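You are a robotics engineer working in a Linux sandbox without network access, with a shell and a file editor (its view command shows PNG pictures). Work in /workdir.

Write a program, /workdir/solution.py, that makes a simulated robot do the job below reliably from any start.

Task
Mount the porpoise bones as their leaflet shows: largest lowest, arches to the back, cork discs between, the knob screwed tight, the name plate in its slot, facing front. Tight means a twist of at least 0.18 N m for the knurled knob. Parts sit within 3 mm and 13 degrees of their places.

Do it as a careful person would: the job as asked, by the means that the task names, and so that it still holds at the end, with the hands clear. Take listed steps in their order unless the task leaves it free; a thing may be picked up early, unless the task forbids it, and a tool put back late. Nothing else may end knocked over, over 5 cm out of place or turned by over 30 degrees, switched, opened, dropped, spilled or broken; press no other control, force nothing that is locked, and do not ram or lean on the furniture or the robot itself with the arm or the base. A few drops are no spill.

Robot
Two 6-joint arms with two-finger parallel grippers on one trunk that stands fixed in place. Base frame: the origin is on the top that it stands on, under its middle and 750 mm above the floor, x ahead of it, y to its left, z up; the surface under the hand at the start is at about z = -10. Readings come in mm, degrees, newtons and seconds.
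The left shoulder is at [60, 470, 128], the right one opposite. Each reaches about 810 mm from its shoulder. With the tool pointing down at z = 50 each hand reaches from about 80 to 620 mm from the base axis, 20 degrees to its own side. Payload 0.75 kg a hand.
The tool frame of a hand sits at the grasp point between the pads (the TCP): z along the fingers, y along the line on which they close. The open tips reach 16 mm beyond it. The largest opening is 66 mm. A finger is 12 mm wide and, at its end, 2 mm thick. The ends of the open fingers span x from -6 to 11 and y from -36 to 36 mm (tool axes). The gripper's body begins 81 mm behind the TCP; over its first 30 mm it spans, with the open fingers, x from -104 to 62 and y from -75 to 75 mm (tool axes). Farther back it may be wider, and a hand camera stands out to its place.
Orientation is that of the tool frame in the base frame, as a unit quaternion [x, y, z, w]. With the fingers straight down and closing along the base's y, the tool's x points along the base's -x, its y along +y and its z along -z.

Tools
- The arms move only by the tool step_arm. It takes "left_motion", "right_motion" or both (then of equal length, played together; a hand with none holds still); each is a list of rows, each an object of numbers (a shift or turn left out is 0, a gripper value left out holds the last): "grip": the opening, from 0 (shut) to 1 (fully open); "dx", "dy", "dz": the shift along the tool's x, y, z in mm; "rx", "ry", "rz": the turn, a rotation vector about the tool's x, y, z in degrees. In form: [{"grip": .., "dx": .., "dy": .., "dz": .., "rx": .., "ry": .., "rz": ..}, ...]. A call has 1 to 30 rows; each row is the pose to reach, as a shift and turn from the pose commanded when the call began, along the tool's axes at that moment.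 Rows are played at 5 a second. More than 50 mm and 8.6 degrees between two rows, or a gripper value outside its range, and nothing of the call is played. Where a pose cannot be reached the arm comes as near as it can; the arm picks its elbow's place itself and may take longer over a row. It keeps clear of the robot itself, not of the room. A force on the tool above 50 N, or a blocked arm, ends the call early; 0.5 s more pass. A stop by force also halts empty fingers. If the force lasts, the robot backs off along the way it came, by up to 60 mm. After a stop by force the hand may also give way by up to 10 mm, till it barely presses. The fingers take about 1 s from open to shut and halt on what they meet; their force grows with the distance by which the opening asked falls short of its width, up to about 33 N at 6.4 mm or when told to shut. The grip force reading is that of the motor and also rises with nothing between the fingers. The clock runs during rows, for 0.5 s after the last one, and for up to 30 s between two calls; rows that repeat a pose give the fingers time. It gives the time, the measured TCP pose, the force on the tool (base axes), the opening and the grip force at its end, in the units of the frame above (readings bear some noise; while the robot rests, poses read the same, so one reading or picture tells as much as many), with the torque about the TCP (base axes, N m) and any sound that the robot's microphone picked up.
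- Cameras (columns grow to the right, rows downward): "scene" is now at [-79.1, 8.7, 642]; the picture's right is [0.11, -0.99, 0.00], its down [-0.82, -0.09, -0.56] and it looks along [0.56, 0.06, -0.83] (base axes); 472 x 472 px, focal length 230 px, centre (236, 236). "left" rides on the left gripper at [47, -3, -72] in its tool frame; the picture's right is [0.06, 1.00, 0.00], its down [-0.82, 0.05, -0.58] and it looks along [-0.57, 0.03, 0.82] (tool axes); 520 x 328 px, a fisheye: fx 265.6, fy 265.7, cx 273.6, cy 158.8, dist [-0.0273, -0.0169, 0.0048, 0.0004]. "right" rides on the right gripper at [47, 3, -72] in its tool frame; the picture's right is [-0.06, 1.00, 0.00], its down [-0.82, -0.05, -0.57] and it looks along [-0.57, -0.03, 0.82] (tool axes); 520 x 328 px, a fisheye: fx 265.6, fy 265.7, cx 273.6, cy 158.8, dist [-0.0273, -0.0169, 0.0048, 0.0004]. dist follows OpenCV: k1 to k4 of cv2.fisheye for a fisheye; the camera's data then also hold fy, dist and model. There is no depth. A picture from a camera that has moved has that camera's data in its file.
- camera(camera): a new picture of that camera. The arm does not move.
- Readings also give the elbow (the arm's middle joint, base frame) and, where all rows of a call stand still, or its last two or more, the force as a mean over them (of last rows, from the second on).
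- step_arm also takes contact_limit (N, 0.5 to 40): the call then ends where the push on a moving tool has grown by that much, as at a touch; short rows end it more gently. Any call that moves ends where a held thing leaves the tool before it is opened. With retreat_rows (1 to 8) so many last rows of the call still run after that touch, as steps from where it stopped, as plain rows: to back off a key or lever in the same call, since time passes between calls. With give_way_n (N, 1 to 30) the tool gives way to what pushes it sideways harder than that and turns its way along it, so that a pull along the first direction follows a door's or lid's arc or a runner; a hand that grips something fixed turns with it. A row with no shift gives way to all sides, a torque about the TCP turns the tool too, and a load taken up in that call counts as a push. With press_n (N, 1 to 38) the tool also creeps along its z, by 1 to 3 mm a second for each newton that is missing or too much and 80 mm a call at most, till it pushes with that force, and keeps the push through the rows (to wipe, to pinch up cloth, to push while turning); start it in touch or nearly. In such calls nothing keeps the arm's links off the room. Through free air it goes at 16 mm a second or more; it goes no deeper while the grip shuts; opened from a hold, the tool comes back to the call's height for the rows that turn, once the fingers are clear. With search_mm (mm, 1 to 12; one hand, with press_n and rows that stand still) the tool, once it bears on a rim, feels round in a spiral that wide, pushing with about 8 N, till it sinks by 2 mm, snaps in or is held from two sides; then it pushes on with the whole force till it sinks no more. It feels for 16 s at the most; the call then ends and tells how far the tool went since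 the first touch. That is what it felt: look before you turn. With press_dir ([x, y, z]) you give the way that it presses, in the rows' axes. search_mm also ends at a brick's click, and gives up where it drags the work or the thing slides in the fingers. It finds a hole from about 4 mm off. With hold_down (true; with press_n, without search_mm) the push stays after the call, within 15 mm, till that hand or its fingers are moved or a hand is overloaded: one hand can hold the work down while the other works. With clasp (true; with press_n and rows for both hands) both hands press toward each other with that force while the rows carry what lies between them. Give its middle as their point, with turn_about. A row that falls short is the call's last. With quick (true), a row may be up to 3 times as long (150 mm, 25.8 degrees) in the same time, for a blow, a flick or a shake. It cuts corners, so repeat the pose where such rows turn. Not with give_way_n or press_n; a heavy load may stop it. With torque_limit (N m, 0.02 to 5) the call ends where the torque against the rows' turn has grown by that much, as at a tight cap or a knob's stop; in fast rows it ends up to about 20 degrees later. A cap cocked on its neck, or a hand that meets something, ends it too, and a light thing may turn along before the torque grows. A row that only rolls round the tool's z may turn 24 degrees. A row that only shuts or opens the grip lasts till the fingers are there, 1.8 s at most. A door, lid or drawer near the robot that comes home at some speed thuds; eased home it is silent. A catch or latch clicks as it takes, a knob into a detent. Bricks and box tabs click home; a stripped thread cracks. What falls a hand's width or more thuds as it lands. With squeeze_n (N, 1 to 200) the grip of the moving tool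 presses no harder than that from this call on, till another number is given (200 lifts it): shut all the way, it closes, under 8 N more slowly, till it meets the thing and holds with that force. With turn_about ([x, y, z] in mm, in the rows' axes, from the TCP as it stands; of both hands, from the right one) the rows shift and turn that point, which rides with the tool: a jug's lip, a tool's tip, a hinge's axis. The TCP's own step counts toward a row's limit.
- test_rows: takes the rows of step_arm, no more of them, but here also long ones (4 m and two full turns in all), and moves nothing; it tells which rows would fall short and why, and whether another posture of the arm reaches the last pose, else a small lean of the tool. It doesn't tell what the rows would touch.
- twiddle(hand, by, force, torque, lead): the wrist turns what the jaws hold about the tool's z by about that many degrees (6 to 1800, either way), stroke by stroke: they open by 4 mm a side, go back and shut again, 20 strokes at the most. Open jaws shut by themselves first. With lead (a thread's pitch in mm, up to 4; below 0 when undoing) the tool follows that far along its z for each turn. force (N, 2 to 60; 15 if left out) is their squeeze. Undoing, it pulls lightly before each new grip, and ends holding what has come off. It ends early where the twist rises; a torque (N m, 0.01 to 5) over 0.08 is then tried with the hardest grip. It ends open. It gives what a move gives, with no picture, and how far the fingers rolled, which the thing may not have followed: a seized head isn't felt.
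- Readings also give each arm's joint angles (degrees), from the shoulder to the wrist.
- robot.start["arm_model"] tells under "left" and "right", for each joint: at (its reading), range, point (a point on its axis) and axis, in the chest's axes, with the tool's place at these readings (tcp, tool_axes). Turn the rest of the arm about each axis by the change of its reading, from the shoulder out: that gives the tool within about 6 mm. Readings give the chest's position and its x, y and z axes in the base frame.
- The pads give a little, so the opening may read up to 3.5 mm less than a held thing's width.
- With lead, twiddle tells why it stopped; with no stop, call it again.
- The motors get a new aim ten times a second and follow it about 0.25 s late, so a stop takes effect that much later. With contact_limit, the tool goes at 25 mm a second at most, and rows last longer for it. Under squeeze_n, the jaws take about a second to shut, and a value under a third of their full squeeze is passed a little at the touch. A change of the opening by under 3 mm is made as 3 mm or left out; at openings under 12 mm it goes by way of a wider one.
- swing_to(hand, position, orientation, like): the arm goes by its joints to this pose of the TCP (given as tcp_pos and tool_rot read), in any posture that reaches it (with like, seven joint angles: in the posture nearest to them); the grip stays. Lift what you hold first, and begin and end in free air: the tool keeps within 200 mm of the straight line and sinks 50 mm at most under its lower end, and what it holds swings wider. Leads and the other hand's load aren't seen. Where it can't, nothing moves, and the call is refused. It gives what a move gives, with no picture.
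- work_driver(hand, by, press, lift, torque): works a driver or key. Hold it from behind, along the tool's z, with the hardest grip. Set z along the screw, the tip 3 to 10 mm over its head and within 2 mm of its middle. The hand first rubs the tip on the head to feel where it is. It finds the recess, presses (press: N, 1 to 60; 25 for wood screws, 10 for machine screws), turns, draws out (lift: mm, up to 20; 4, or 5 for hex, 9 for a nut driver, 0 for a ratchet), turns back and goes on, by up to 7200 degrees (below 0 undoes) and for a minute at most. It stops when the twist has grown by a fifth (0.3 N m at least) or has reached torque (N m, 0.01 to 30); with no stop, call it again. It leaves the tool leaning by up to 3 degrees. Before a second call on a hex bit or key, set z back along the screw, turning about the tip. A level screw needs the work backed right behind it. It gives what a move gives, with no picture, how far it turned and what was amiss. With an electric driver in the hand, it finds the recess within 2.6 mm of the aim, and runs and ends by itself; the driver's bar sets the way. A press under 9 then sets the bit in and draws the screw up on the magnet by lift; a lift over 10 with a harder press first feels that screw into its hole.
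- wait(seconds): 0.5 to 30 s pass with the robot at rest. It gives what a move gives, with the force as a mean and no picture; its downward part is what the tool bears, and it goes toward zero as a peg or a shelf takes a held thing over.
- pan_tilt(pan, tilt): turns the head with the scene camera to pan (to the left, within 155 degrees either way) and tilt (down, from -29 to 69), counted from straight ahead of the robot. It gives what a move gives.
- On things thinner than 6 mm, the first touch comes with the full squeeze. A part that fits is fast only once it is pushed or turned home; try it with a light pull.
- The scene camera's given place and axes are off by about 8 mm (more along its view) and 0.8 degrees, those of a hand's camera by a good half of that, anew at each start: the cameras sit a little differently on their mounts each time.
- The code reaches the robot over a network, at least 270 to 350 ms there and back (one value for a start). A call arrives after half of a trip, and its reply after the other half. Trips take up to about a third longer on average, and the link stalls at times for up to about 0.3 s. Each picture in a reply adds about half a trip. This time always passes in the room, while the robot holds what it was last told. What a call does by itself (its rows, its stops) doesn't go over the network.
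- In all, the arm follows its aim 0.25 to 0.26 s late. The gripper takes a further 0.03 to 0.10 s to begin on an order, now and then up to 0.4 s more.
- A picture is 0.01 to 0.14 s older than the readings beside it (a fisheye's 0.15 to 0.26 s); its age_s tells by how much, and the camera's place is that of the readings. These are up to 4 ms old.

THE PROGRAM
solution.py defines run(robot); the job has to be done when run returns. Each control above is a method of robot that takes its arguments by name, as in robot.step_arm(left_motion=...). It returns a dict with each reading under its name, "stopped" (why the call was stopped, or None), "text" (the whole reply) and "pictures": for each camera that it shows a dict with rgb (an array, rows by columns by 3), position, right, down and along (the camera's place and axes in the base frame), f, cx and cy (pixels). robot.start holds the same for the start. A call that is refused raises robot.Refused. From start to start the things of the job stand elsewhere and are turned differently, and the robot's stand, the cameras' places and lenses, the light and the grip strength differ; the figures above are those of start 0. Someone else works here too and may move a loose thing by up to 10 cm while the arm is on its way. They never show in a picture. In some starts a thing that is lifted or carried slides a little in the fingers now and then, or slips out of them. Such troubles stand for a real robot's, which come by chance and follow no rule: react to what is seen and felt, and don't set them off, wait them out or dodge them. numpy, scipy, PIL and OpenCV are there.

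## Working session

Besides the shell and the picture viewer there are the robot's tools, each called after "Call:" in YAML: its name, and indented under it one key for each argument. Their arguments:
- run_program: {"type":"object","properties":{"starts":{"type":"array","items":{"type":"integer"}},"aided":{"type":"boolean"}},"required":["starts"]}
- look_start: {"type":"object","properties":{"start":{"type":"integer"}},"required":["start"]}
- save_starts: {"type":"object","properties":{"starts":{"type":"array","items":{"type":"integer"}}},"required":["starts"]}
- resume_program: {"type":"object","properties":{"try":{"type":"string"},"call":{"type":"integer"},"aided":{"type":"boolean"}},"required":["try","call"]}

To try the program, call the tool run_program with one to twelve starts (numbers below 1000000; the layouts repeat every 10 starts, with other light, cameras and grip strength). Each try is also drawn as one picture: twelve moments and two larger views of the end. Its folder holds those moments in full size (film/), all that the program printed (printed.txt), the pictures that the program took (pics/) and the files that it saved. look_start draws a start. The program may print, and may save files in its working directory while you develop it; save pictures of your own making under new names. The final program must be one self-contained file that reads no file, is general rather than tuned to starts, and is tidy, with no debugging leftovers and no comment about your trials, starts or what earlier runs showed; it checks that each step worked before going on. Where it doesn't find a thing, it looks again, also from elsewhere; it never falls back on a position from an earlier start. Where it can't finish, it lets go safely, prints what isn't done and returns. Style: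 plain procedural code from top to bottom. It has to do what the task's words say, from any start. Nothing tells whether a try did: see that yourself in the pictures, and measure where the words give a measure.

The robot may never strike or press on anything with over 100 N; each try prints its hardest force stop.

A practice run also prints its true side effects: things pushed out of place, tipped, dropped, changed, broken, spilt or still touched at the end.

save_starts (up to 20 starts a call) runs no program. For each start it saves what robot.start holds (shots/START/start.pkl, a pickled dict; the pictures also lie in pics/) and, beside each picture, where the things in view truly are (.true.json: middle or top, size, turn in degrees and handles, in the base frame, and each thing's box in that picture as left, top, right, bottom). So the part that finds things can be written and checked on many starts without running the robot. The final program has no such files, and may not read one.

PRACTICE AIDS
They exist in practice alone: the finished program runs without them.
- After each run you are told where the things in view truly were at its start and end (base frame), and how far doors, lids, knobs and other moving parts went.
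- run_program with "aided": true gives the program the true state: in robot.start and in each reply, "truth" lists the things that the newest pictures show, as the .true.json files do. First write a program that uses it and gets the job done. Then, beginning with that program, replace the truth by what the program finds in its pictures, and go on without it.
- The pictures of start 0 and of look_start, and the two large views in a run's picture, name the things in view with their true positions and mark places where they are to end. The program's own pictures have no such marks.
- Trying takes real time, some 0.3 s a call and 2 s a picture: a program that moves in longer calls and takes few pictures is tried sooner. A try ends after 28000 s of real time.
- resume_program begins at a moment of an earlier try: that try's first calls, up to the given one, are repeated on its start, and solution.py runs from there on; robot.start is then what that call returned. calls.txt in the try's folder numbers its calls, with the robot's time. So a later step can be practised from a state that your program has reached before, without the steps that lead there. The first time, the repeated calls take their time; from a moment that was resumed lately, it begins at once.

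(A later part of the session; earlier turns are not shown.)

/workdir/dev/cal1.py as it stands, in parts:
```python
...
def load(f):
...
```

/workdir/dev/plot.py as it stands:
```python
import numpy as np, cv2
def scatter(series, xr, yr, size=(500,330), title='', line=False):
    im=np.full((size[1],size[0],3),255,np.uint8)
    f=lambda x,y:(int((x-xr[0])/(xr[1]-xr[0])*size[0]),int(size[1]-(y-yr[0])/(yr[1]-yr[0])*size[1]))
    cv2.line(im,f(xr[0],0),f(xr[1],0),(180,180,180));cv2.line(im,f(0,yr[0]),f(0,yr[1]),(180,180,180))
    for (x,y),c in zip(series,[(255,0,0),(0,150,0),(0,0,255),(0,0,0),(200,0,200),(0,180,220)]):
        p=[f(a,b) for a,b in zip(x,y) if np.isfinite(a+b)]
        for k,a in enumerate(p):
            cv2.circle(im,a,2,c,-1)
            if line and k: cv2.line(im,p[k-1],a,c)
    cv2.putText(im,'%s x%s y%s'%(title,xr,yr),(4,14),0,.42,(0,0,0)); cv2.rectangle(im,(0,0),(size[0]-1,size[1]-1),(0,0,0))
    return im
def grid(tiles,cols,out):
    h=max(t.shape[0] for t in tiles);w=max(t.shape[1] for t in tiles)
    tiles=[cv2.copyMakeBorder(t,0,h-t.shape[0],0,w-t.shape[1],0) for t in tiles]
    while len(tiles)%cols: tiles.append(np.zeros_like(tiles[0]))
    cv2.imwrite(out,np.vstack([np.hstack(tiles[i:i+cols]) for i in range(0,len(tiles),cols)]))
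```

```bash
cd /workdir && cat > dev/t25.py <<'E'
import pickle,sys,glob,numpy as np
for d in sys.argv[1:]:
    L=pickle.load(open(d+'/log.pkl','rb'))
    tr=[(n,t['centre'][:2],t['yaw']) for n,_,r in L['replies'] for t in r.get('truth',[]) if 'leaflet' in t['name']]
    st=[(n,t['centre'][:2],t['yaw']) for n,_,r in L['replies'] for t in r.get('truth',[]) if 'stand' in t['name']]
    bd=[(n,t['centre'][:2],t['yaw']) for n,_,r in L['replies'] for t in r.get('truth',[]) if 'board' in t['name']]
    marks={}
    for l in L['lines']:
        for k in ('checkpoint knob','hold','knob tight','checkpoint name'):
            if k in l and k not in marks: marks[k]=int(l[1:l.index(']')])
    def at(T,n): 
        c=[t for t in T if t[0]<=n]; return c[-1] if c else T[0]
    out=[]
    for k,n in list(marks.items())+[('end',1e9)]:
        out.append('%s L%.0f S%.0f/%.0f B%.0f'%(k[-5:],np.linalg.norm(np.subtract(at(tr,n)[1],tr[0][1])),np.linalg.norm(np.subtract(at(st,n)[1],st[0][1])),at(st,n)[2]-st[0][2],np.linalg.norm(np.subtract(at(bd,n)[1],bd[0][1]))))
    print(d[-7:],' | '.join(out),[l[l.rindex('['):] for l in L['lines'] if '] hold' in l][:1])
E
python dev/t25.py runs/018_start3? runs/019_start4?; python - <<'E'
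import json,glob
for t in json.load(open(glob.glob('/workdir/shots/0/pics/*scene.true.json')[0])):
    if any(k in t['name'] for k in ('stand','board','leaflet','knob')): print(t)
E
```

```text
start30  knob L33 S1/0 B1 |  name L38 S1/-29 B3 | end L45 S1/-29 B2 []
start31  knob L1 S0/0 B0 |  name L0 S4/-2 B0 | end L0 S3/-2 B0 []
start32  knob L25 S0/0 B1 |  name L34 S2/-17 B1 | end L36 S2/-17 B2 []
start33  knob L6 S1/0 B0 |  name L8 S11/-27 B1 | end L8 S11/-27 B1 []
start34  knob L0 S0/0 B0 |  name L0 S7/-21 B0 | end L0 S7/-21 B0 []
start35  knob L20 S0/0 B1 |  name L41 S13/-12 B1 | end L49 S15/-11 B1 []
start36  knob L47 S0/0 B0 |  name L58 S4/-9 B0 | end L60 S4/-9 B1 []
start37  knob L10 S0/0 B0 |  name L12 S14/-21 B0 | end L12 S14/-21 B0 []
start38  knob L0 S1/0 B0 |  name L0 S4/-3 B0 | end L0 S4/-2 B0 []
start39  knob L0 S0/0 B0 |  name L0 S1/-1 B0 | end L0 S1/-1 B0 []
start40  knob L1 S1/1 B1 | hold L1 S1/1 B1 | tight L25 S5/-20 B1 |  name L25 S5/-20 B1 | end L25 S5/-20 B1 ['[-0.6, -0.5, 12.0]']
start41  knob L0 S0/0 B0 | hold L0 S0/0 B0 | tight L0 S1/-5 B0 |  name L0 S1/-5 B0 | end L0 S1/-5 B0 ['[-0.7, 0.9, 10.5]']
start42  knob L1 S1/0 B0 | hold L2 S1/0 B0 | end L46 S32/137 B1 ['[-0.6, 0.7, 11.7]']
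start43  knob L3 S0/0 B0 | hold L5 S0/0 B0 | tight L56 S16/-20 B1 |  name L56 S16/-20 B1 | end L56 S17/-19 B1 ['[-1.4, 4.6, 14.3]']
start44  knob L4 S0/0 B0 | hold L5 S0/0 B0 | tight L61 S2/-15 B0 |  name L61 S2/-15 B0 | end L59 S2/-15 B0 ['[-0.8, 0.6, 12.6]']
start45  knob L1 S0/0 B1 | hold L2 S0/0 B1 | tight L28 S1/-27 B1 |  name L28 S1/-27 B1 | end L28 S1/-27 B1 ['[-3.9, 5.9, 13.1]']
start46  knob L34 S0/0 B0 | hold L36 S0/0 B0 | tight L71 S5/-22 B1 |  name L71 S5/-22 B1 | end L71 S5/-22 B1 ['[-0.9, 2.0, 10.5]']
start47  knob L25 S1/0 B0 | hold L28 S1/0 B0 | tight L71 S15/-11 B0 |  name L71 S15/-11 B0 | end L71 S15/-11 B0 ['[-0.5, 0.9, 12.0]']
start48  knob L0 S1/0 B0 | hold L0 S1/0 B0 | tight L1 S1/0 B1 |  name L1 S1/0 B1 | end L1 S1/0 B1 ['[-0.3, 1.8, 12.1]']
start49  knob L0 S0/0 B0 | hold L0 S0/0 B0 | tight L0 S1/-1 B0 |  name L0 S1/-1 B0 | end L0 S1/-1 B0 ['[-1.9, 2.4, 12.0]']Traceback (most recent call last):
  File "<stdin>", line 3, in <module>
  File "<stdin>", line 3, in <genexpr>
TypeError: string indices must be integers, not 'str'
```

```bash
cd /workdir && grep -n -A32 "^def stand_shape" dev/parts/57_shapes.py; grep -n -A22 "^def new_stand" dev/parts/65_things.py; cat dev/parts/30_clear.py
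```

```text
10:def new_stand(placed, scale):
11-    block = grid(np.linspace(-62, 52, 15), np.linspace(-60, 60, 15), [0])
12-    foot = np.vstack([grid([-66, 56], np.linspace(-63, 63, 15), [-12]), grid(np.linspace(-66, 56, 15), [-63, 63], [-12])])
13-    holder = grid([-58, -50, -42], np.linspace(-41, 41, 12), [SLOT_TOP])
14-    rod = np.vstack([grid([-3.8, 3.8], [-3.8, 3.8], np.arange(12, ROD_TIP - 14, 4)),
15-                     ring(2, ROD_TIP - 6, 4), ring(2, ROD_TIP, 4), ring(13, COLLAR_TOP, 12)])
16-    return new_thing("stand", placed, scale * np.vstack([block, foot, holder, rod]), shape=stand_edges,
17-                     sizes=np.array([scale, COLLAR_TOP * scale]))
18-
19-
20-def new_bone(placed, scale, rank):
21-    radius, height, span, spine = bone_sizes(scale, rank)
22-    wings = grid(np.array([-1, 0, 1]) * (7 - 0.47 * rank) * scale + 1,
23-                 np.linspace(radius, span, 8)[:, None] * [-1, 1], [8 * scale - height])
24-    back = grid(np.linspace(radius + 9, spine, 8), [0], scale * (0.82 * rank - np.array([10.2, 20.4])))
25-    arch = np.linspace([radius - 1, 8, 0], [radius + 11, 1, 0], 4) + UP * scale * (0.82 * rank - 13)
26-    points = [ring(radius, z) for z in (0, -height / 2, -height)] + [wings, back, arch, arch * [1, -1, 1]]
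27-    return new_thing(f"bone {rank + 1}", placed, np.vstack(points), kind="bone", shape=bone_edges,
28-                     sizes=np.array([scale, rank]), width=2 * radius, height=height, depth=11 - 0.5 * rank)
29-
30-
31-def new_disc(placed, scale, number):
32-    return new_thing(f"cork disc {number}", placed, scale * np.vstack([ring(12.15, 0), ring(12.15, -4.8)]), kind="disc",

# ---------------------------------------------------------------- keeping clear of things

# The hand as tapered blocks in the tool frame. Each end: z, x from, x to, |y| from, |y| to.
# The first two blocks are a finger and move outward as the hand opens.
HAND_BLOCKS = np.array([
    [[-45, -23, 33, 0, 24], [16, -3, 9, 0, 2.5]],
    [[-81, -25, 33, -6, 36], [-45, -23, 33, 0, 30]],
    [[-150, -27, 27, -1, 76], [-81, -27, 27, -1, 76]],
    [[-96, 20, 63, -1, 20], [-60, 30, 63, -1, 20]],
    [[-114, -106, -63, -1, 22], [-96, -104, -100, -1, 22]],
    [[-145, -112, -20, -1, 22], [-114, -106, -63, -1, 22]],
    [[-230, -35, 35, -1, 40], [-125, -35, 35, -1, 40]]], float)


def hand_blocks(opening):
    blocks = HAND_BLOCKS.copy()
    blocks[:2, :, 3:] += opening / 2
    return blocks


def block_corners(blocks):
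    return np.array([[end[x], side * end[y], end[0]] for side in (1, -1)
                     for end in blocks.reshape(-1, 5) for x in (1, 2) for y in (3, 4)])


def ring(radius, z, count=24):
    return flat(np.arange(count) * 360 / count) * radius + UP * z


def grid(xs, ys, zs):
    return np.stack(np.meshgrid(xs, ys, zs, indexing="ij"), -1).reshape(-1, 3).astype(float)


def robot_points():
    """The camera mast and the feet of the two arms."""
    mast = [ring(56 if z <= 70 else 42 if z <= 140 else 28, z, 20) for z in range(-10, 400, 20)]
    feet = [ring(65, z, 20) + arms[hand]["point"][0] * [1, 1, 0] for hand in HANDS for z in range(20, 160, 20)]
    plates = grid(np.arange(0, 161, 10), [-400, -370, 370, 400], [10])
    return np.vstack(mast + feet + [plates])


def obstacles(*but):
    """Points on everything that stands around, but for the things named."""
    return np.vstack([world["fixed points"]] + [
        apply(thing["pose"], thing["points"]) for thing in world["things"]
        if thing["pose"] is not None and all(thing["name"] != other["name"] for other in but)])


def room(tool, opening, points):
    """The distance between the hand and the nearest of the points, 60 mm at the most."""
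    p = apply(inv(tool), points)
    p[:, 1] = np.abs(p[:, 1])
    p = p[(p[:, 2] < 76) & (p[:, 2] > -290) & (p[:, 1] < 136) & (np.abs(p[:, 0] + 25) < 150)]
    if not len(p):
        return 60.0
    rear, front = hand_blocks(opening).transpose(1, 0, 2)[:, :, None, :]
    share = np.clip((p[:, 2] - rear[..., 0]) / (front[..., 0] - rear[..., 0]), 0, 1)
    cut = rear + share[..., None] * (front - rear)
    square = (cut[..., 0] - p[:, 2]) ** 2
    for k in (0, 1):
        square += (np.clip(p[:, k], cut[..., 2 * k + 1], cut[..., 2 * k + 2]) - p[:, k]) ** 2
    return min(60.0, math.sqrt(square.min()))


def path_room(hand, path, points, opening):
    """For each posture of a path, the room left round the hand, the forearm and what is held."""
    arm, out = arms[hand], []
    corners = block_corners(hand_blocks(opening))
    held = arm["held"]
    tree = cKDTree(points) if held else None
    for tool, joints in zip(tool_pose(hand, path), joint_lines(hand, path + arm["offset"])[0]):
        forearm = joints[4] - joints[2]
        along = np.clip((points - joints[2]) @ forearm / (forearm @ forearm), 0.3, 1)
        free = min(room(tool, opening, points), apply(tool, corners)[:, 2].min() - world["floor"],
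                   np.linalg.norm(points - joints[2] - along[:, None] * forearm, axis=1).min() - 40)
        if held:
            carried = apply(tool @ held["in hand"], held["points"])
            free = min(free, tree.query(carried)[0].min(), carried[:, 2].min() - world["floor"])
        out.append(free)
    return np.array(out)
```

```bash
cd /workdir && cat > dev/t26.py <<'E'
import pickle,sys,glob,numpy as np
for d in sys.argv[1:]:
    L=pickle.load(open(d+'/log.pkl','rb'))
    T={n:r['t'] for n,_,r in L['replies'] if 't' in r}
    tt=lambda n:max([0]+[v for k,v in T.items() if k<=n])
    tr=[(n,np.array(t['centre'][:2]),t['yaw']) for n,_,r in L['replies'] for t in r.get('truth',[]) if 'leaflet' in t['name']]
    out=[]
    for l in L['lines']:
        if 'checkpoint' in l and 'trouble' not in l:
            n=int(l[1:l.index(']')]); c=[t for t in tr if t[0]<=n][-1]
            out.append('%s@%d:%.0f'%(l.split('checkpoint ')[1].replace('cork ','').replace('one ','').replace('isc ',''),tt(n),np.linalg.norm(c[1]-tr[0][1])))
    print(d[-7:],' '.join(out[:17]))
print([t for n,_,r in L['replies'] for t in r.get('truth',[]) if 'leaflet' in t['name']][0])
print([t for n,_,r in L['replies'] for t in r.get('truth',[]) if 'board' in t['name']][0])
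E
python dev/t26.py runs/018_start3[02567] runs/019_start4[03467]
```

```text
start30 b1@212:0 d1@266:5 b2@325:10 d2@373:13 b3@424:17 d3@471:19 b4@525:24 b4@584:25 d4@631:27 b5@674:28 d5@719:30 b6@760:32 knob@808:33 knob on@872:35 knob down@1145:37 knob down@1191:38 knob down@1237:38
start32 b1@217:0 d1@273:4 b2@335:8 b2@377:8 d2@478:12 b3@541:15 d3@647:18 b4@704:20 d4@759:21 b5@806:23 d5@860:23 b6@904:25 knob@945:25 knob on@995:26 knob down@1361:34 name plate@1392:34
start35 b1@218:0 d1@276:3 b2@340:7 d2@400:10 b3@460:14 d3@513:17 b4@569:19 d4@625:21 b5@667:22 b5@726:22 d5@783:23 b6@834:24 knob@886:20 knob on@933:22 knob down@1219:41 name plate@1251:41
start36 b1@216:0 d1@269:8 b2@327:16 d2@376:21 b3@425:28 d3@483:31 b4@527:35 d4@578:38 b5@621:40 d5@661:43 b6@713:46 knob@768:47 knob on@816:49 knob down@1081:58 name plate@1105:58
start37 b1@209:0 d1@264:1 b2@326:2 d2@376:3 b3@422:4 d3@473:5 b4@516:7 d4@569:8 b5@609:8 d5@651:9 b6@694:9 knob@743:10 knob on@789:10 knob@1161:12 knob on@1170:12 knob down@1184:12 name plate@1210:12
start40 b1@224:0 d1@286:0 d1@356:0 b2@356:0 d2@412:0 b3@471:0 d3@523:0 b4@574:0 d4@621:0 b5@664:0 d5@721:0 b6@805:1 knob@857:1 knob on@912:1 knob tight@1308:25 name plate@1316:25 name plate@1397:25
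start43 b1@218:0 d1@276:1 b2@336:1 d2@397:1 b3@451:2 d3@510:2 b4@558:2 b4@611:2 d4@661:2 b5@708:2 d5@764:2 b6@812:3 knob@863:3 knob on@910:3 knob tight@1204:56 name plate@1212:56 name plate@1428:56
start44 b1@216:0 d1@273:1 b2@335:1 d2@383:1 b3@440:1 b3@492:1 d3@544:1 d3@657:2 b4@657:2 d4@710:3 d4@828:4 b5@828:4 d5@877:4 b6@929:4 knob@981:4 knob on@1028:4 knob tight@1398:61
start46 b1@219:0 d1@274:6 b2@331:9 b2@393:10 d2@446:16 b3@494:20 d3@554:24 b4@602:25 d4@657:27 b5@707:29 d5@756:32 b6@805:33 knob@867:34 knob on@915:35 knob tight@1318:71 name plate@1326:71 name plate@1555:71
start47 b1@219:0 d1@280:2 b2@342:5 b2@384:5 d2@441:8 b3@488:10 b3@646:19 d3@693:21 b4@752:21 d4@800:23 b5@850:24 d5@907:24 b6@953:25 b6@1030:25 knob@1080:25 knob on@1122:26 knob tight@1463:71
{'name': 'tail bone leaflet', 'centre': [497.0, -28.0, 136.0], 'size': [414.0, 190.0, 262.0], 'yaw': -91.0, 'tilt': 0, 'foot_top_z': [5.0, 266.0]}
{'name': 'tail bone project board', 'centre': [350.0, -27.0, 6.0], 'size': [530.0, 493.0, 14.0], 'yaw': -91.0, 'tilt': 0, 'foot_top_z': [-1.0, 13.0]}
```

View /workdir/runs/019_start46/film.png

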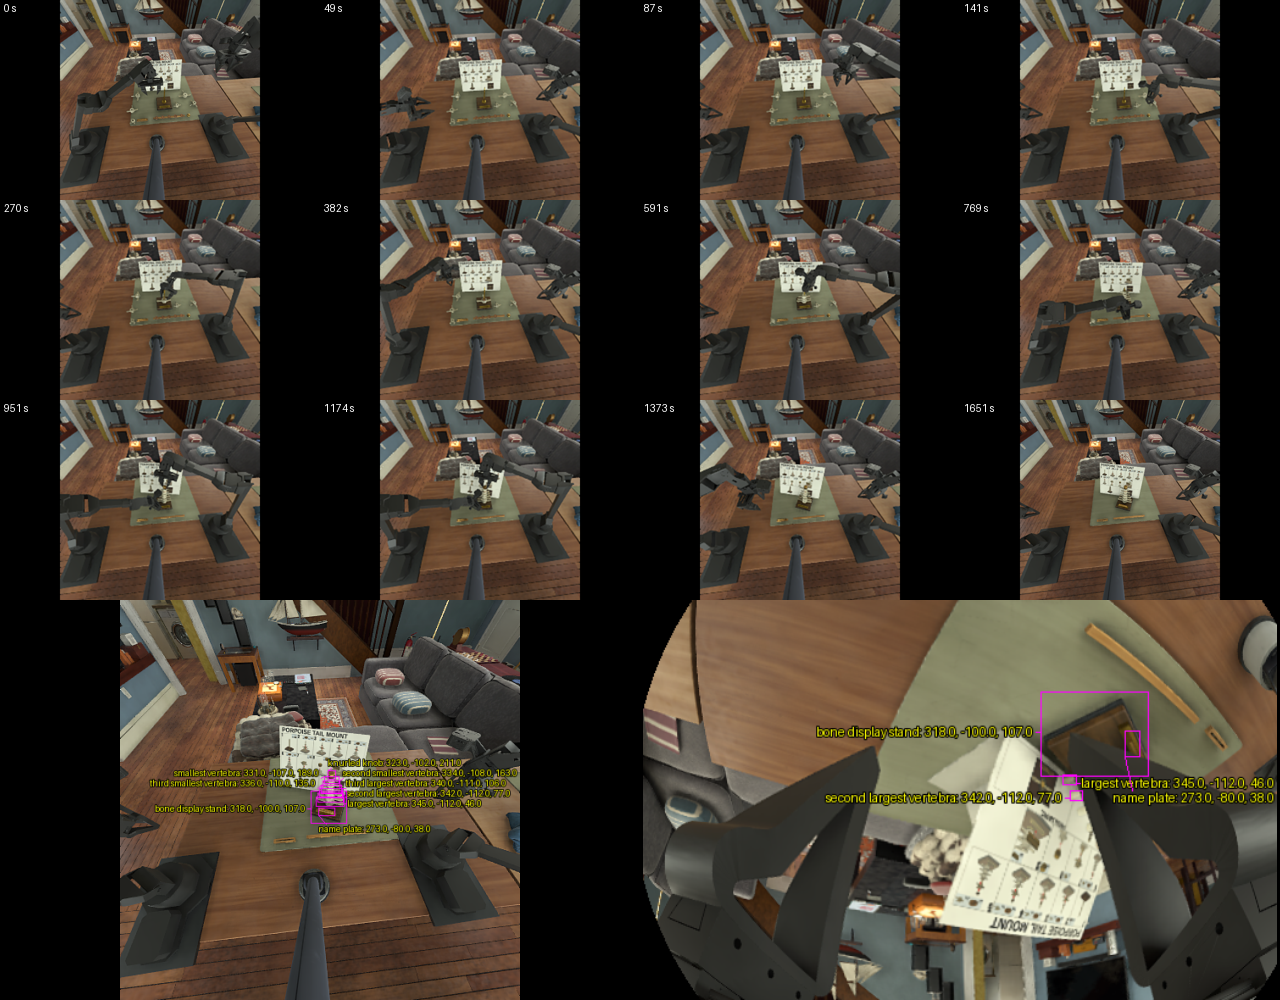

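```bash
cd /workdir && python - <<'E'
import pickle,numpy as np
for d,ns in (('runs/019_start43',[532,533,538,605,610,611,612,613,649,651,652,653,654,655]),('runs/019_start48',[522,668,669,670,671])):
    L=pickle.load(open(d+'/log.pkl','rb'))
    for n,name,r in L['replies']:
        if n in ns and 'left_wrist_force' in r: print(n,name,r['left_tcp_pos'],r['left_wrist_force'],r['right_wrist_force'],r['stopped'])
L=pickle.load(open('runs/019_start43/log.pkl','rb'))
print([r['text'][:600] for n,name,r in L['replies'] if n==611])
E
sed -n 310,316p runs/019_start43/log.txt | cut -c1-200; grep -B3 -A3 "out of reach" runs/019_start40/log.txt runs/019_start45/log.txt | cut -c1-200 | head -30
```

```text
532 step_arm [255.4, -3.0, 38.3] [-0.3, 3.9, 6.9] [1.2, 1.1, 0.2] None
533 step_arm [255.4, -3.2, 38.3] [-1.4, 4.6, 14.3] [1.3, 1.0, 1.4] None
538 step_arm [256.4, -3.8, 38.1] [-0.7, 2.0, 13.3] [3.2, 4.7, 0.5] None
605 step_arm [258.0, -4.4, 38.5] [-1.0, 1.0, 12.0] [3.9, 3.9, 0.4] None
610 step_arm [258.1, -4.4, 38.5] [-0.4, -1.6, 9.9] [2.7, 5.3, -1.5] None
611 step_arm [258.1, -4.5, 38.5] [0.2, -0.4, 0.1] [-0.3, 0.8, -0.7] stopped in row 13 (right hand): the torque grew by the amount asked; the commanded pose is now the measured one
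612 swing_to [258.1, -4.5, 38.5] [1.1, -0.2, 0.1] [-0.8, -0.4, -0.1] None
613 step_arm [258.1, -4.5, 38.5] [-0.6, 0.6, 0.3] [-0.6, 0.3, -1.2] None
651 step_arm [260.8, -8.0, 49.3] [0.1, 0.2, -1.7] [1.3, 3.5, -0.1] None
652 step_arm [264.0, -14.3, 70.9] [0.3, -0.5, -1.0] [1.1, 2.8, 0.1] None
653 step_arm [266.3, 20.0, 120.1] [1.3, -3.6, -1.4] [0.5, 3.5, 0.9] None
654 step_arm [266.3, 20.1, 120.0] [1.2, -1.9, -0.2] [-2.2, -3.0, -2.3] None
655 step_arm [266.3, 20.1, 120.1] [1.0, -2.0, -0.1] [-0.5, 0.6, 1.3] None
522 step_arm [320.1, -46.7, 50.8] [-0.3, 1.8, 12.1] [1.9, 1.4, 0.1] None
668 step_arm [320.0, -47.5, 50.8] [0.2, 0.2, 12.4] [-0.5, -1.8, 5.6] None
669 step_arm [319.9, -47.8, 51.1] [-0.1, -0.7, 0.0] [-0.3, 0.6, 1.1] stopped in row 6 (right hand): the torque grew by the amount asked; the commanded pose is now the measured one
670 swing_to [319.8, -47.9, 51.2] [0.7, 0.0, -0.3] [1.1, -0.1, 1.4] None
671 step_arm [319.8, -47.9, 51.2] [-0.1, -0.1, 0.7] [0.2, -0.6, -0.3] None
['t: 1165.6\nleft_tcp_pos: [258.1, -4.5, 38.5]\nleft_tool_rot: [0.667, 0.637, -0.274, 0.272]\nleft_wrist_force: [0.2, -0.4, 0.1]\nleft_torque: [0.03, 0.04, 0.0]\nleft_gripper_width: 0.0\nleft_finger_force: 0.0\nleft_joint angles: [58.7, 22.3, 0.0, 110.6, 74.4, 23.6, -98.5]\nleft_elbow: [148.1, 326.0, 382.9]\nright_tcp_pos: [292.8, -65.9, 203.2]\nright_tool_rot: [-0.544, 0.839, 0.029, -0.014]\nright_wrist_force: [-0.3, 0.8, -0.7]\nright_torque: [-0.06, -0.11, -0.15]\nright_gripper_width: 23.0\nright_finger_force: 12.1\nright_joint angles: [58.4, 21.8, 0.0, 64.7, 3.7, 93.5, -7.2]\nright_elbow: [147.1, -328.0, 385']
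[650] checkpoint knob tight
[654] checkpoint name plate
[660] stand [ 3.8 -4.5 -0.  -0.   0.  -6.4] 0.24
[743] find stand [294.7 -69.3  18. ] 0.97 0.77
[752] TROUBLE the left hand did not get to its place
[752] checkpoint trouble
[759] stand [ 0.5 -0.5  0.   0.   0.   0.1] 0.70
runs/019_start40/log.txt-[166]   down 28 [-0.6  0.5 -6.9]
runs/019_start40/log.txt-[167]   down 40 [ -1.1   4.  -18.6]
runs/019_start40/log.txt-[168] stop left None [0.0, -0.01, 0.0] [0.0, 0.2, -0.4]
runs/019_start40/log.txt:[169] TROUBLE the left arm stopped: out of reach
runs/019_start40/log.txt-[169] checkpoint trouble
runs/019_start40/log.txt-[177] stand [-0.  -0.4 -0.  -0.   0.  -0.1] 0.79
runs/019_start40/log.txt-[177] stand [-0. -0.  0.  0. -0.  0.] 0.80
--
runs/019_start45/log.txt-[1214] find stand [258.5 -29.9  20. ] 1.04 0.73
runs/019_start45/log.txt-[1232] study stand [-0.   0.1  0.5 -0.1 -0.2  0. ] 0.68
runs/019_start45/log.txt-[1238] stop left None [0.02, -0.02, -0.04] [-0.5, 2.7, -1.5]
runs/019_start45/log.txt:[1239] TROUBLE the left arm stopped: out of reach
runs/019_start45/log.txt-[1239] checkpoint trouble
runs/019_start45/log.txt-[1249] stand [ 0.2  0.2  0.  -0.   0.   0.1] 0.67
runs/019_start45/log.txt-[1249] stand [-0. -0.  0.  0. -0. -0.] 0.69
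```

```bash
cd /workdir && python - <<'E'
import pickle,numpy as np
np.set_printoptions(precision=3,suppress=True)
L=pickle.load(open('runs/019_start49/log.pkl','rb'))
R=[(n,r) for n,name,r in L['replies'] if name=='step_arm']
a=[];b=[]
for (n0,r0),(n,r) in zip(R,R[1:]):
    if np.abs(np.subtract(r0['left_tcp_pos'],r['left_tcp_pos'])).max()<0.11 and r['left_tcp_pos'][1]>350:
        (a if 'mean' in r['text'] else b).append(r['left_torque']+r['left_wrist_force'])
print(len(a),len(b),np.std(a,0) if a else 0,np.std(b,0))
print(set(k for n,r in R for k in r))
print([r['text'][-300:] for n,r in R if 'mean' in r['text']][:1])
E
for s in 41 44; do echo == $s; grep -n "" runs/019_start$s/log.txt | awk '/checkpoint name/{f=1} f' | cut -c1-150 | head -34; done
```

```text
27 162 [0.018 0.019 0.025 0.467 0.629 0.806] [0.019 0.022 0.025 0.483 0.623 0.636]
{'right_tcp_pos', 't', 'right_finger_force', 'chest position', 'left_tool_rot', 'left_wrist_force', 'right_tool_rot', 'right_elbow', "left joints allow a turn about the tool's z of", "right joints allow a turn about the tool's z of", 'right_gripper_width', 'left_elbow', 'left_finger_force', 'head pan, tilt', 'left_tcp_pos', 'left_torque', 'right_torque', 'text', 'stopped', 'truth', 'left_mean force', 'right_wrist_force', 'stopped in row 9 (right hand)', 'right_joint angles', 'left_gripper_width', 'right_mean force', 'chest axes', 'left_joint angles'}
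["rce: 0.0\nright_joint angles: [33.8, -56.2, 0.0, 124.1, -1.3, 92.1, 3.3]\nright_elbow: [-119.9, -590.1, 344.0]\nleft joints allow a turn about the tool's z of: [180.0, -170.0]\nchest position: [0.2, -0.1, 128.0]\nchest axes: [[1.0, 0.0, 0.0], [0.0, 1.0, 0.0], [0.0, 0.0, 1.0]]\nhead pan, tilt: [-6.1, 54.5]"]
== 41
288:[611] checkpoint name plate
289:[617] stand [-0.7  0.4 -0.   0.  -0.  -4.9] 0.69
290:[617] stand [-0. -0.  0.  0. -0. -0.] 0.70
291:[620] measure name plate 1 [ 0.6  0.3  0.  -0.  -0.   0.6] 0.72
292:[620] read [136.5  10.    0.    0. ]
293:[620] plan name plate 11.03 left []
294:[620] take name plate left -93.17 40.00
295:[625] measure name plate 2 [-0.1  0.5  0.3 -0.   0.  -0.5] 0.83
296:[634] measure name plate 3 [ 0.1  0.  -0.2 -0.  -0.  -0. ] 0.83
297:[634] measure name plate 1 [ 0.   0.  -0.1  0.   0.   0. ] 0.82
298:[642] before closing [ 2.5 -0.6  1.4  0.4  0.5 -0.5]
299:[645] held name plate [-0.   0.3  0.  -0.   0.1  0.1] 0.92 0.90
300:[649] held name plate [-0.  -0.1  0.   0.1  0.   0. ] 0.86 0.86
301:[649] stand [ 0.4  0.   0.   0.  -0.  -0.1] 0.55
302:[657]   corner [3.8 5.3 6.1] plate(211,-46,38 y-97 t15) stand(255,-56,1 y-99 t0)
303:[658]   corner [0.9 5.4 4.7] plate(208,-45,36 y-97 t15) stand(255,-56,1 y-99 t0)
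304:[659]   corner [-2.8  4.   0.8] plate(208,-47,32 y-98 t7) stand(255,-56,1 y-99 t0)
305:[660]   corner [-5.  -4.3  3. ] plate(205,-54,34 y-99 t6) stand(255,-56,1 y-99 t0)
306:[664] held name plate [ 0.1 -0.   0.1 -0.   0.1 -0. ] 0.84 0.88
307:[664] stand [-0.2 -0.1 -0.   0.  -0.  -0. ] 0.46
308:[672]   corner [3.4 4.2 5. ] plate(210,-47,36 y-97 t14) stand(255,-56,1 y-99 t0)
309:[673]   corner [0.1 4.8 3.5] plate(208,-46,35 y-98 t15) stand(255,-56,1 y-99 t0)
310:[674]   corner [-4.2  4.9  0.8] plate(207,-46,32 y-98 t7) stand(255,-56,1 y-99 t0)
311:[675]   corner [-4.7 -4.5  2.4] plate(205,-55,33 y-98 t6) stand(255,-56,1 y-99 t0)
312:[679] held name plate [-0.   0.   0.   0.   0.1  0. ] 0.94 0.98
313:[679] stand [-0.2  0.1 -0.   0.  -0.  -0.1] 0.44
314:[687]   corner [1.  5.8 4.4] plate(208,-45,36 y-98 t15) stand(255,-56,1 y-99 t0)
315:[688]   corner [-1.5  5.6  3.3] plate(206,-44,35 y-98 t15) stand(255,-56,1 y-99 t0)
316:[689]   corner [-4.7  5.9  0.8] plate(206,-44,32 y-99 t7) stand(255,-56,1 y-99 t0)
317:[690]   corner [-6.7 -4.7  2.8] plate(203,-54,34 y-99 t6) stand(255,-56,1 y-99 t0)
318:[694] held name plate [ 0.  -0.   0.  -0.   0.1 -0. ] 0.90 0.86
319:[694] stand [ 0.  -0.1  0.  -0.   0.   0. ] 0.48
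320:[702]   corner [3.5 4.6 5.9] plate(211,-46,38 y-98 t14) stand(255,-56,1 y-99 t0)
321:[703]   corner [0.5 4.1 5.6] plate(208,-46,37 y-98 t14) stand(255,-56,1 y-99 t0)
== 44
356:[770] checkpoint name plate
357:[776] stand [  0.6  -2.3  -0.   -0.1   0.1 -14.8] 0.66
358:[776] stand [-0.  -0.1 -0.  -0.   0.  -0.1] 0.66
359:[779] measure name plate 1 [ 0.8 -0.6 -0.4 -0.   0.  -0.4] 0.75
360:[779] read [106.6  11.3   0.    0. ]
361:[779] plan name plate 2.73 left []
362:[779] take name plate left -93.66 40.00
363:[784] measure name plate 2 [-0.9  0.3  0.5  0.   0.  -0.1] 0.86
364:[793] measure name plate 3 [ 0.2  0.1 -0.  -0.   0.   0. ] 0.85
365:[793] measure name plate 1 [0.1 0.1 0.1 0.  0.  0. ] 0.75
366:[801] before closing [ 6.9 -3.1  2.7  0.8  1.5  0.5]
367:[804] held name plate [-0.1  0.1 -0.  -0.2 -0.  -0.2] 0.77 0.80
368:[808] held name plate [-1.7  0.1  1.2 -0.2 -1.1  0.1] 0.79 0.90
369:[808] stand [ 0.5  0.5  0.   0.  -0.   0. ] 0.68
370:[816]   corner [ 5.6  3.3 10.9] plate(309,-43,45 y-107 t15) stand(352,-62,2 y-109 t0)
371:[817]   corner [ 2.2  1.1 10.4] plate(306,-44,44 y-107 t15) stand(352,-62,2 y-109 t0)
372:[818]   corner [-2.  -1.   2.5] plate(305,-46,36 y-108 t8) stand(352,-62,2 y-109 t0)
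373:[819]   corner [ -8.5 -11.6   4.2] plate(296,-55,38 y-109 t8) stand(352,-62,2 y-109 t0)
374:[823] held name plate [ 0.   0.   0.  -0.1  0.   0. ] 0.53 0.54
375:[823] stand [-0.5 -0.3  0.   0.  -0.   0.1] 0.64
376:[831]   corner [3.5 3.3 9.3] plate(307,-43,43 y-107 t15) stand(352,-62,2 y-109 t0)
377:[832]   corner [-0.2  2.6  7.1] plate(304,-43,41 y-107 t14) stand(352,-62,2 y-109 t0)
378:[833]   corner [-2.8  1.6  1.7] plate(304,-44,35 y-109 t8) stand(352,-62,2 y-109 t0)
379:[834]   corner [ -9.4 -10.3   4.5] plate(295,-53,38 y-109 t8) stand(352,-62,2 y-109 t0)
380:[838] held name plate [ 0. -0. -0. -0.  0.  0.] 0.55 0.59
381:[838] stand [ 0.  -0.2 -0.  -0.   0.  -0. ] 0.63
382:[846]   corner [ 1.9  3.  10.6] plate(306,-43,45 y-107 t15) stand(352,-62,2 y-109 t0)
383:[847]   corner [-0.1  2.5 10.2] plate(304,-43,44 y-107 t14) stand(352,-62,2 y-109 t0)
384:[848]   corner [-3.8  1.2  2. ] plate(304,-44,35 y-109 t8) stand(352,-62,2 y-109 t0)
385:[849]   corner [-9.1 -9.7  4.3] plate(295,-53,38 y-109 t8) stand(352,-62,2 y-109 t0)
386:[853] held name plate [-0.   0.   0.  -0.1  0.   0.1] 0.73 0.73
387:[853] stand [ 0.1 -0.1 -0.  -0.   0.  -0. ] 0.69
388:[861]   corner [4.1 5.2 6.7] plate(309,-42,40 y-107 t15) stand(352,-62,2 y-109 t0)
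389:[862]   corner [0.9 4.  6. ] plate(306,-42,40 y-107 t14) stand(352,-62,2 y-109 t0)
```

```bash
cd /workdir && f(){ grep -n "" runs/019_start$1/log.txt | awk -F'[][]' -v a=$2 -v b=$3 '$2>=a && $2<=b' | cut -c1-130; echo; }; f 40 150 177; f 44 325 372; f 47 300 330 | head -24;  f 47 560 600
```

```text
43:[151] measure cork disc 1 3 [0.  0.1 0.1 0.  0.  0. ] 0.79
44:[151] measure cork disc 1 1 [0.  0.  0.1 0.  0.  0. ] 0.86
45:[154] before closing [ 0.4  0.   0.8 -0.  -0.1 -0.1]
46:[156] held cork disc 1 [-0.2 -0.  -0.2  0.  -0.4 -0. ] 1.00 0.97
47:[158] held cork disc 1 [-0.  -0.  -0.  -0.  -0.1  0. ] 0.90 0.90
48:[160] held cork disc 1 [-0.  0. -0.  0. -0. -0.] 0.93 1.00
49:[160] stand [ 0.3  0.4 -0.   0.   0.   0. ] 1.00
50:[163]   down 6 [-1.   0.3  1. ]
51:[164]   down 13 [-1.4  0.8 -3.2]
52:[165]   down 20 [-0.9  0.8 -1.4]
53:[166]   down 28 [-0.6  0.5 -6.9]
54:[167]   down 40 [ -1.1   4.  -18.6]
55:[168] stop left None [0.0, -0.01, 0.0] [0.0, 0.2, -0.4]
56:[169] TROUBLE the left arm stopped: out of reach
57:[169] checkpoint trouble
58:[177] stand [-0.  -0.4 -0.  -0.   0.  -0.1] 0.79
59:[177] stand [-0. -0.  0.  0. -0.  0.] 0.80

140:[325] before closing [-0.1  0.8  0.5 -0.3 -0.   0.1]
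141:[327] held cork disc 3 [ 0.  -0.1  0.1 -0.1 -0.2  0. ] 0.69 0.76
142:[329] held cork disc 3 [-0.2 -0.   0.  -0.   0.1  0. ] 0.86 0.90
143:[331] held cork disc 3 [-0.1 -0.1  0.2 -0.   0.1  0. ] 0.90 0.90
144:[331] stand [-0.7 -0.3  0.   0.   0.   0. ] 0.91
145:[333]   down 6 [-0.2 -0.   0.4]
146:[334]   down 13 [-0.  -0.4  0.6]
147:[335]   down 20 [-0.1  0.1 -1. ]
148:[336]   down 28 [ 0.2  0.  -7. ]
149:[341] stand [ 0.4 -0.1 -0.  -0.   0.  -0.2] 0.69
150:[341] seat [-0.1  0.5 -2.   0.   0.   0. ] 0.13
151:[348]   stroke down [-0.5  0.1  1.2]
152:[349]   stroke down [-0.6  1.5 -4.4]
153:[350]   stroke down [  4.4   7.  -10.7]
154:[356] stand [-0.9 -0.5  0.  -0.   0.  -1.2] 0.63
155:[356] seat [ 0.  -0.2  1.7  0.   0.   0. ] 0.08
156:[356] TROUBLE the cork disc 3 does not lie on the part below
157:[356] checkpoint trouble
158:[364] stand [ 0.7  1.2  0.   0.  -0.   1.6] 0.66
159:[364] stand [ 0.  0.  0.  0. -0.  0.] 0.66
160:[367] stand [-0.4 -0.5 -0.  -0.   0.  -0.3] 0.66
161:[367] seat [-0.1 -0.2 -3.1  0.   0.   0. ] 0.19

133:[300]   down 20 [-0.9  1.5 -3.9]
134:[301]   down 28 [ -1.6   2.3 -11.6]
135:[302] stalled
136:[304] held bone 3 [-0.2  0.   0.1 -0.   0.1 -0. ] 0.75 0.80
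137:[304] stand [ 0.1 -0.  -0.   0.   0.   0. ] 0.97
138:[310]   down 6 [0.3 1.6 1.3]
139:[311]   down 13 [ 0.1  1.6 -1. ]
140:[312]   down 20 [-1.3  2.3 -3.8]
141:[313]   down 28 [ -1.2   2.2 -11.7]
142:[314] stalled
143:[316] held bone 3 [-0.3  0.  -0.1 -0.   0.1  0.1] 0.71 0.75
144:[316] stand [ 0. -0.  0.  0.  0.  0.] 0.95
145:[319]   down 6 [-1.8  0.4 -3.6]
146:[320]   down 13 [-1.8  0.2 -1.5]
147:[321]   down 20 [-2.3  1.6 -4. ]
148:[322]   down 28 [ -2.1   1.2 -11.6]
149:[323] stalled
150:[325] held bone 3 [ 0.1 -0.  -1.1  0.8 -2.9 -1.3] 0.73 0.90
151:[325] stand [ 0.  -0.1  0.   0.   0.   0. ] 1.00
152:[329]   down 6 [-0.6  0.8 -0.5]
153:[330]   down 13 [-0.2  0.7 -0.9]

279:[563]   down 6 [ 0.1  1.1 -1. ]
280:[564]   down 13 [-0.3  1.  -1.9]
281:[565]   down 20 [ 0.2  0.6 -2.4]
282:[566]   down 28 [ 0.2  0.2 -0.1]
283:[567]   down 32 [-0.1  0.5  0. ]
284:[572] stand [ 0.1 -0.1  0.  -0.  -0.  -0. ] 0.62
285:[572] seat [-0.2 -0.1 -0.9  0.   0.   0. ] 0.73
286:[572] checkpoint bone 6
287:[572] plan bone 6 2.75 left [0]
288:[572] take bone 6 left -25.00 30.00
289:[577] measure bone 6 2 [-0.2  0.2  0.1  0.  -0.   0.4] 0.93
290:[580] measure bone 6 3 [ 0.3 -0.1 -0.2  0.   0.   0. ] 0.91
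291:[580] measure bone 6 1 [ 0.2 -0.1 -0.1  0.   0.   0. ] 0.90
292:[581] before closing [-0.6 -0.  -0.2  0.1  0.1 -0.2]
293:[583] held bone 6 [ 0.2  0.6 -0.4  0.  -0.5 -0.4] 0.80 0.82
294:[585] held bone 6 [ 0.1  0.1 -0.1  0.  -0.1 -0.1] 0.77 0.80
295:[587] held bone 6 [ 0.   0.1  0.  -0.  -0.1 -0. ] 0.75 0.74
296:[587] stand [ 0.1 -0.2  0.   0.   0.   0. ] 0.23
297:[587] stand [ 0.8 -1.   0.  -0.  -0.  -0.3] 0.27
298:[587] TROUBLE the stand is not where it was
299:[587] checkpoint trouble
300:[598] stand [-0.1 -0.4  0.  -0.  -0.  -0.1] 0.61
301:[598] stand [-0. -0.  0. -0. -0. -0.] 0.60
```

```bash
cd /workdir && f(){ grep -n "" runs/019_start$1/log.txt | awk -F'[][]' -v a=$2 -v b=$3 '$2>=a && $2<=b' | cut -c1-130; echo; }; f 44 368 390;  f 44 436 492 | grep -v stand; f 47 268 299; cat dev/show.py | head -30; python dev/show.py runs/019_start44 149 154 160 --all
```

```text
162:[374]   stroke down [-1.   0.6  1.5]
163:[375]   stroke down [ 0.1 -0.3 -0.6]
164:[376]   stroke down [0.6 0.1 1.6]
165:[377]   stroke down [ 0.7 -0.4  1. ]
166:[378]   stroke down [-0.  -0.7  1.4]
167:[379]   stroke down [ 0.6 -1.3  2.2]
168:[380]   stroke down [-0.4 -1.3  1.7]
169:[381]   stroke down [-1.1 -1.9  0.3]
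170:[387] stand [ 0.2 -0.3 -0.   0.  -0.   0.3] 0.67
171:[387] seat [-0.1  0.2  0.3  0.   0.   0. ] 0.78
172:[387] checkpoint cork disc 3
173:[387] checkpoint bone 4
174:[387] plan bone 4 3.15 right [0]
175:[387] take bone 4 right -42.94 30.00

204:[441]   down 6 [ 0.4 -0.5 -3.1]
205:[442]   down 13 [-0.4 -0.4 -1.9]
206:[443]   down 20 [-0.1 -0.4 -3.6]
207:[444]   down 28 [ 0.1  0.8 -7.1]
209:[449] seat [-0.1  0.4 -1.9  0.   0.   0. ] 0.10
210:[453]   stroke down [-0.8  0.5  1.3]
211:[454]   stroke down [ 0.1  1.5 -2.2]
212:[455]   stroke down [-1.1  2.5 -6.2]
213:[456]   stroke down [  3.8   6.4 -11. ]
215:[462] seat [ 0.  -0.1  0.9  0.   0.   0. ] 0.03
216:[462] TROUBLE the cork disc 4 does not lie on the part below
217:[462] checkpoint trouble
221:[473] seat [-0.1 -0.2 -3.9  0.   0.   0. ] 0.28
222:[479]   stroke down [-1.9 -1.2 -0.5]
223:[480]   stroke down [-1.7 -1.4 -0.3]
224:[481]   stroke down [-1.2 -0.8 -1.4]
225:[482]   stroke down [ 0.4 -0.5  1.6]
226:[483]   stroke down [-0.9 -0.4  1.9]
227:[484]   stroke down [-0.9 -0.6  1.2]
228:[485]   stroke down [-0.9 -0.2  0.9]
229:[486]   stroke down [-0.9 -0.6  0.5]
231:[492] seat [-0.2  0.1 -0.2  0.   0.   0. ] 0.57
232:[492] checkpoint cork disc 4
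233:[492] checkpoint bone 5
234:[492] plan bone 5 2.60 right [0]
235:[492] take bone 5 right -166.55 30.00

111:[269] stand [ 0.5  0.  -0.  -0.  -0.  -0. ] 0.62
112:[269] seat [-0.2  0.3  0.   0.   0.   0. ] 0.83
113:[269] checkpoint bone 3
114:[269] plan bone 3 2.27 left [0]
115:[269] take bone 3 left 47.04 23.42
116:[275] measure bone 3 2 [-0.6  1.  -0.2  0.5  0.3 -0.3] 0.96
117:[278] measure bone 3 3 [ 0.1  0.2 -0.1 -0.  -0.1 -0. ] 0.95
118:[278] measure bone 3 1 [ 0.1  0.2 -0.   0.   0.   0. ] 0.93
119:[280] before closing [-0.1  0.3  0.4 -0.   0.   0. ]
120:[282] held bone 3 [ 0.1  0.7  0.3 -0.  -0.8  0.6] 0.96 0.94
121:[284] held bone 3 [ 0.  -0.   0.   0.  -0.1  0.1] 0.95 0.93
122:[286] held bone 3 [ 0.4 -0.   0.4  0.1  0.1  0. ] 0.82 0.87
123:[286] stand [-0.3 -0.1  0.   0.   0.   0. ] 0.90
124:[290]   down 6 [ 0.2  1.1 -2.9]
125:[291]   down 13 [ 0.6  2.  -0.3]
126:[292]   down 20 [-1.   1.  -4.7]
127:[293]   down 28 [ -2.4   2.2 -11.2]
128:[294] stalled
129:[296] held bone 3 [-1.4 -0.  -0.  -2.4  8.6 -2.6] 0.47 0.74
130:[296] stand [ 0.  0. -0.  0.  0.  0.] 0.95
131:[298]   down 6 [0.2 1.1 0.2]
132:[299]   down 13 [0.2 1.  0. ]

from lib import *
import argparse
a=argparse.ArgumentParser(); a.add_argument('d'); a.add_argument('lines'); a.add_argument('--all',action='store_true'); a.add_argument('--stand',action='store_true'); a.add_argument('--scale',type=float,default=1.7); a.add_argument('--cols',type=int,default=4); a.add_argument('--size',default='390x300'); a=a.parse_args()
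lines=[]
for w in a.lines.split(','):
    p=[int(x) for x in w.split('-')]; lines+=range(p[0],p[-1]+1)
show(load3(glob.glob('runs/'+a.d+'*')[0]),lines,last=not a.all,stand=a.stand,scale=a.scale,cols=a.cols,size=tuple(int(x) for x in a.size.split('x')))usage: show.py [-h] [--all] [--stand] [--scale SCALE] [--cols COLS]
               [--size SIZE]
               d lines
show.py: error: unrecognized arguments: 154 160
```

```bash
cd /workdir && grep -n -A22 "^def show" dev/lib.py | head -40; python dev/show.py 019_start44 150,155,161,209,215 --all --cols 5 --size 300x380 --scale 1.3; cp v/m1.png v/m2.png; python dev/show.py 019_start47 122,128,129,135,142,150,296,297 --stand
```

```text
86:def show(L,lines,out='v/m1.png',cols=4,size=(390,300),scale=1.7,last=True,stand=False):
87-    T=[]
88-    for e in L['events']:
89-        if e['line']+1 in lines:
90-            for v in (e['views'][-1:] if last else e['views'][-4:]):
91-                cam=camera_of(v); pts=[]
92-                for shape,P,sz,col in [(globals()[e['shape']],e['placed'],e['sizes'],(0,0,255))]+([(stand_edges,*e['stand'],(255,0,0))] if stand and e['stand'] else []):
93-                    ed,m,l,ln=edge_places(shape,P,sz,v,cam); pts.append((m[ed[:,9]>0],col))
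94-                im=zoom(masked(v),apply(e['placed'],(0,0,-8)),size,scale,pts)
95-                cv2.putText(im,'%d %s'%(e['line']+1,L['lines'][e['line']][:30]),(3,14),0,.45,(255,255,0),1); T.append(im)
96-    tiles(T,cols,out)
97-SETS=['017_start10','009_start1','017_start12','017_start3','017_start14','017_start25','017_start6','017_start7','017_start18','009_start29','009_start2','009_start8']
98-def load_survey(run):
99-    if run.startswith('009'):
100-        V=load_log('runs/%s/log.pkl'%run); f='runs/%s/x.npy'%run
101-        if not os.path.exists(f): np.save(f,full_calib(V)[0])
102-        setx(np.load(f)); return V
103-    return load3('runs/'+run)['survey']
104-def all_truth(l):
105-    A={}
106-    for st in range(l%10,30,10):
107-        for cam in('scene','left','right'):
108-            for t in json.load(open('/workdir/shots/%d/pics/000_%s.true.json'%(st,cam)))['things']: A[t['name'],round(t['centre'][1]/24) if 'disc' in t['name'] else 0]=t
```

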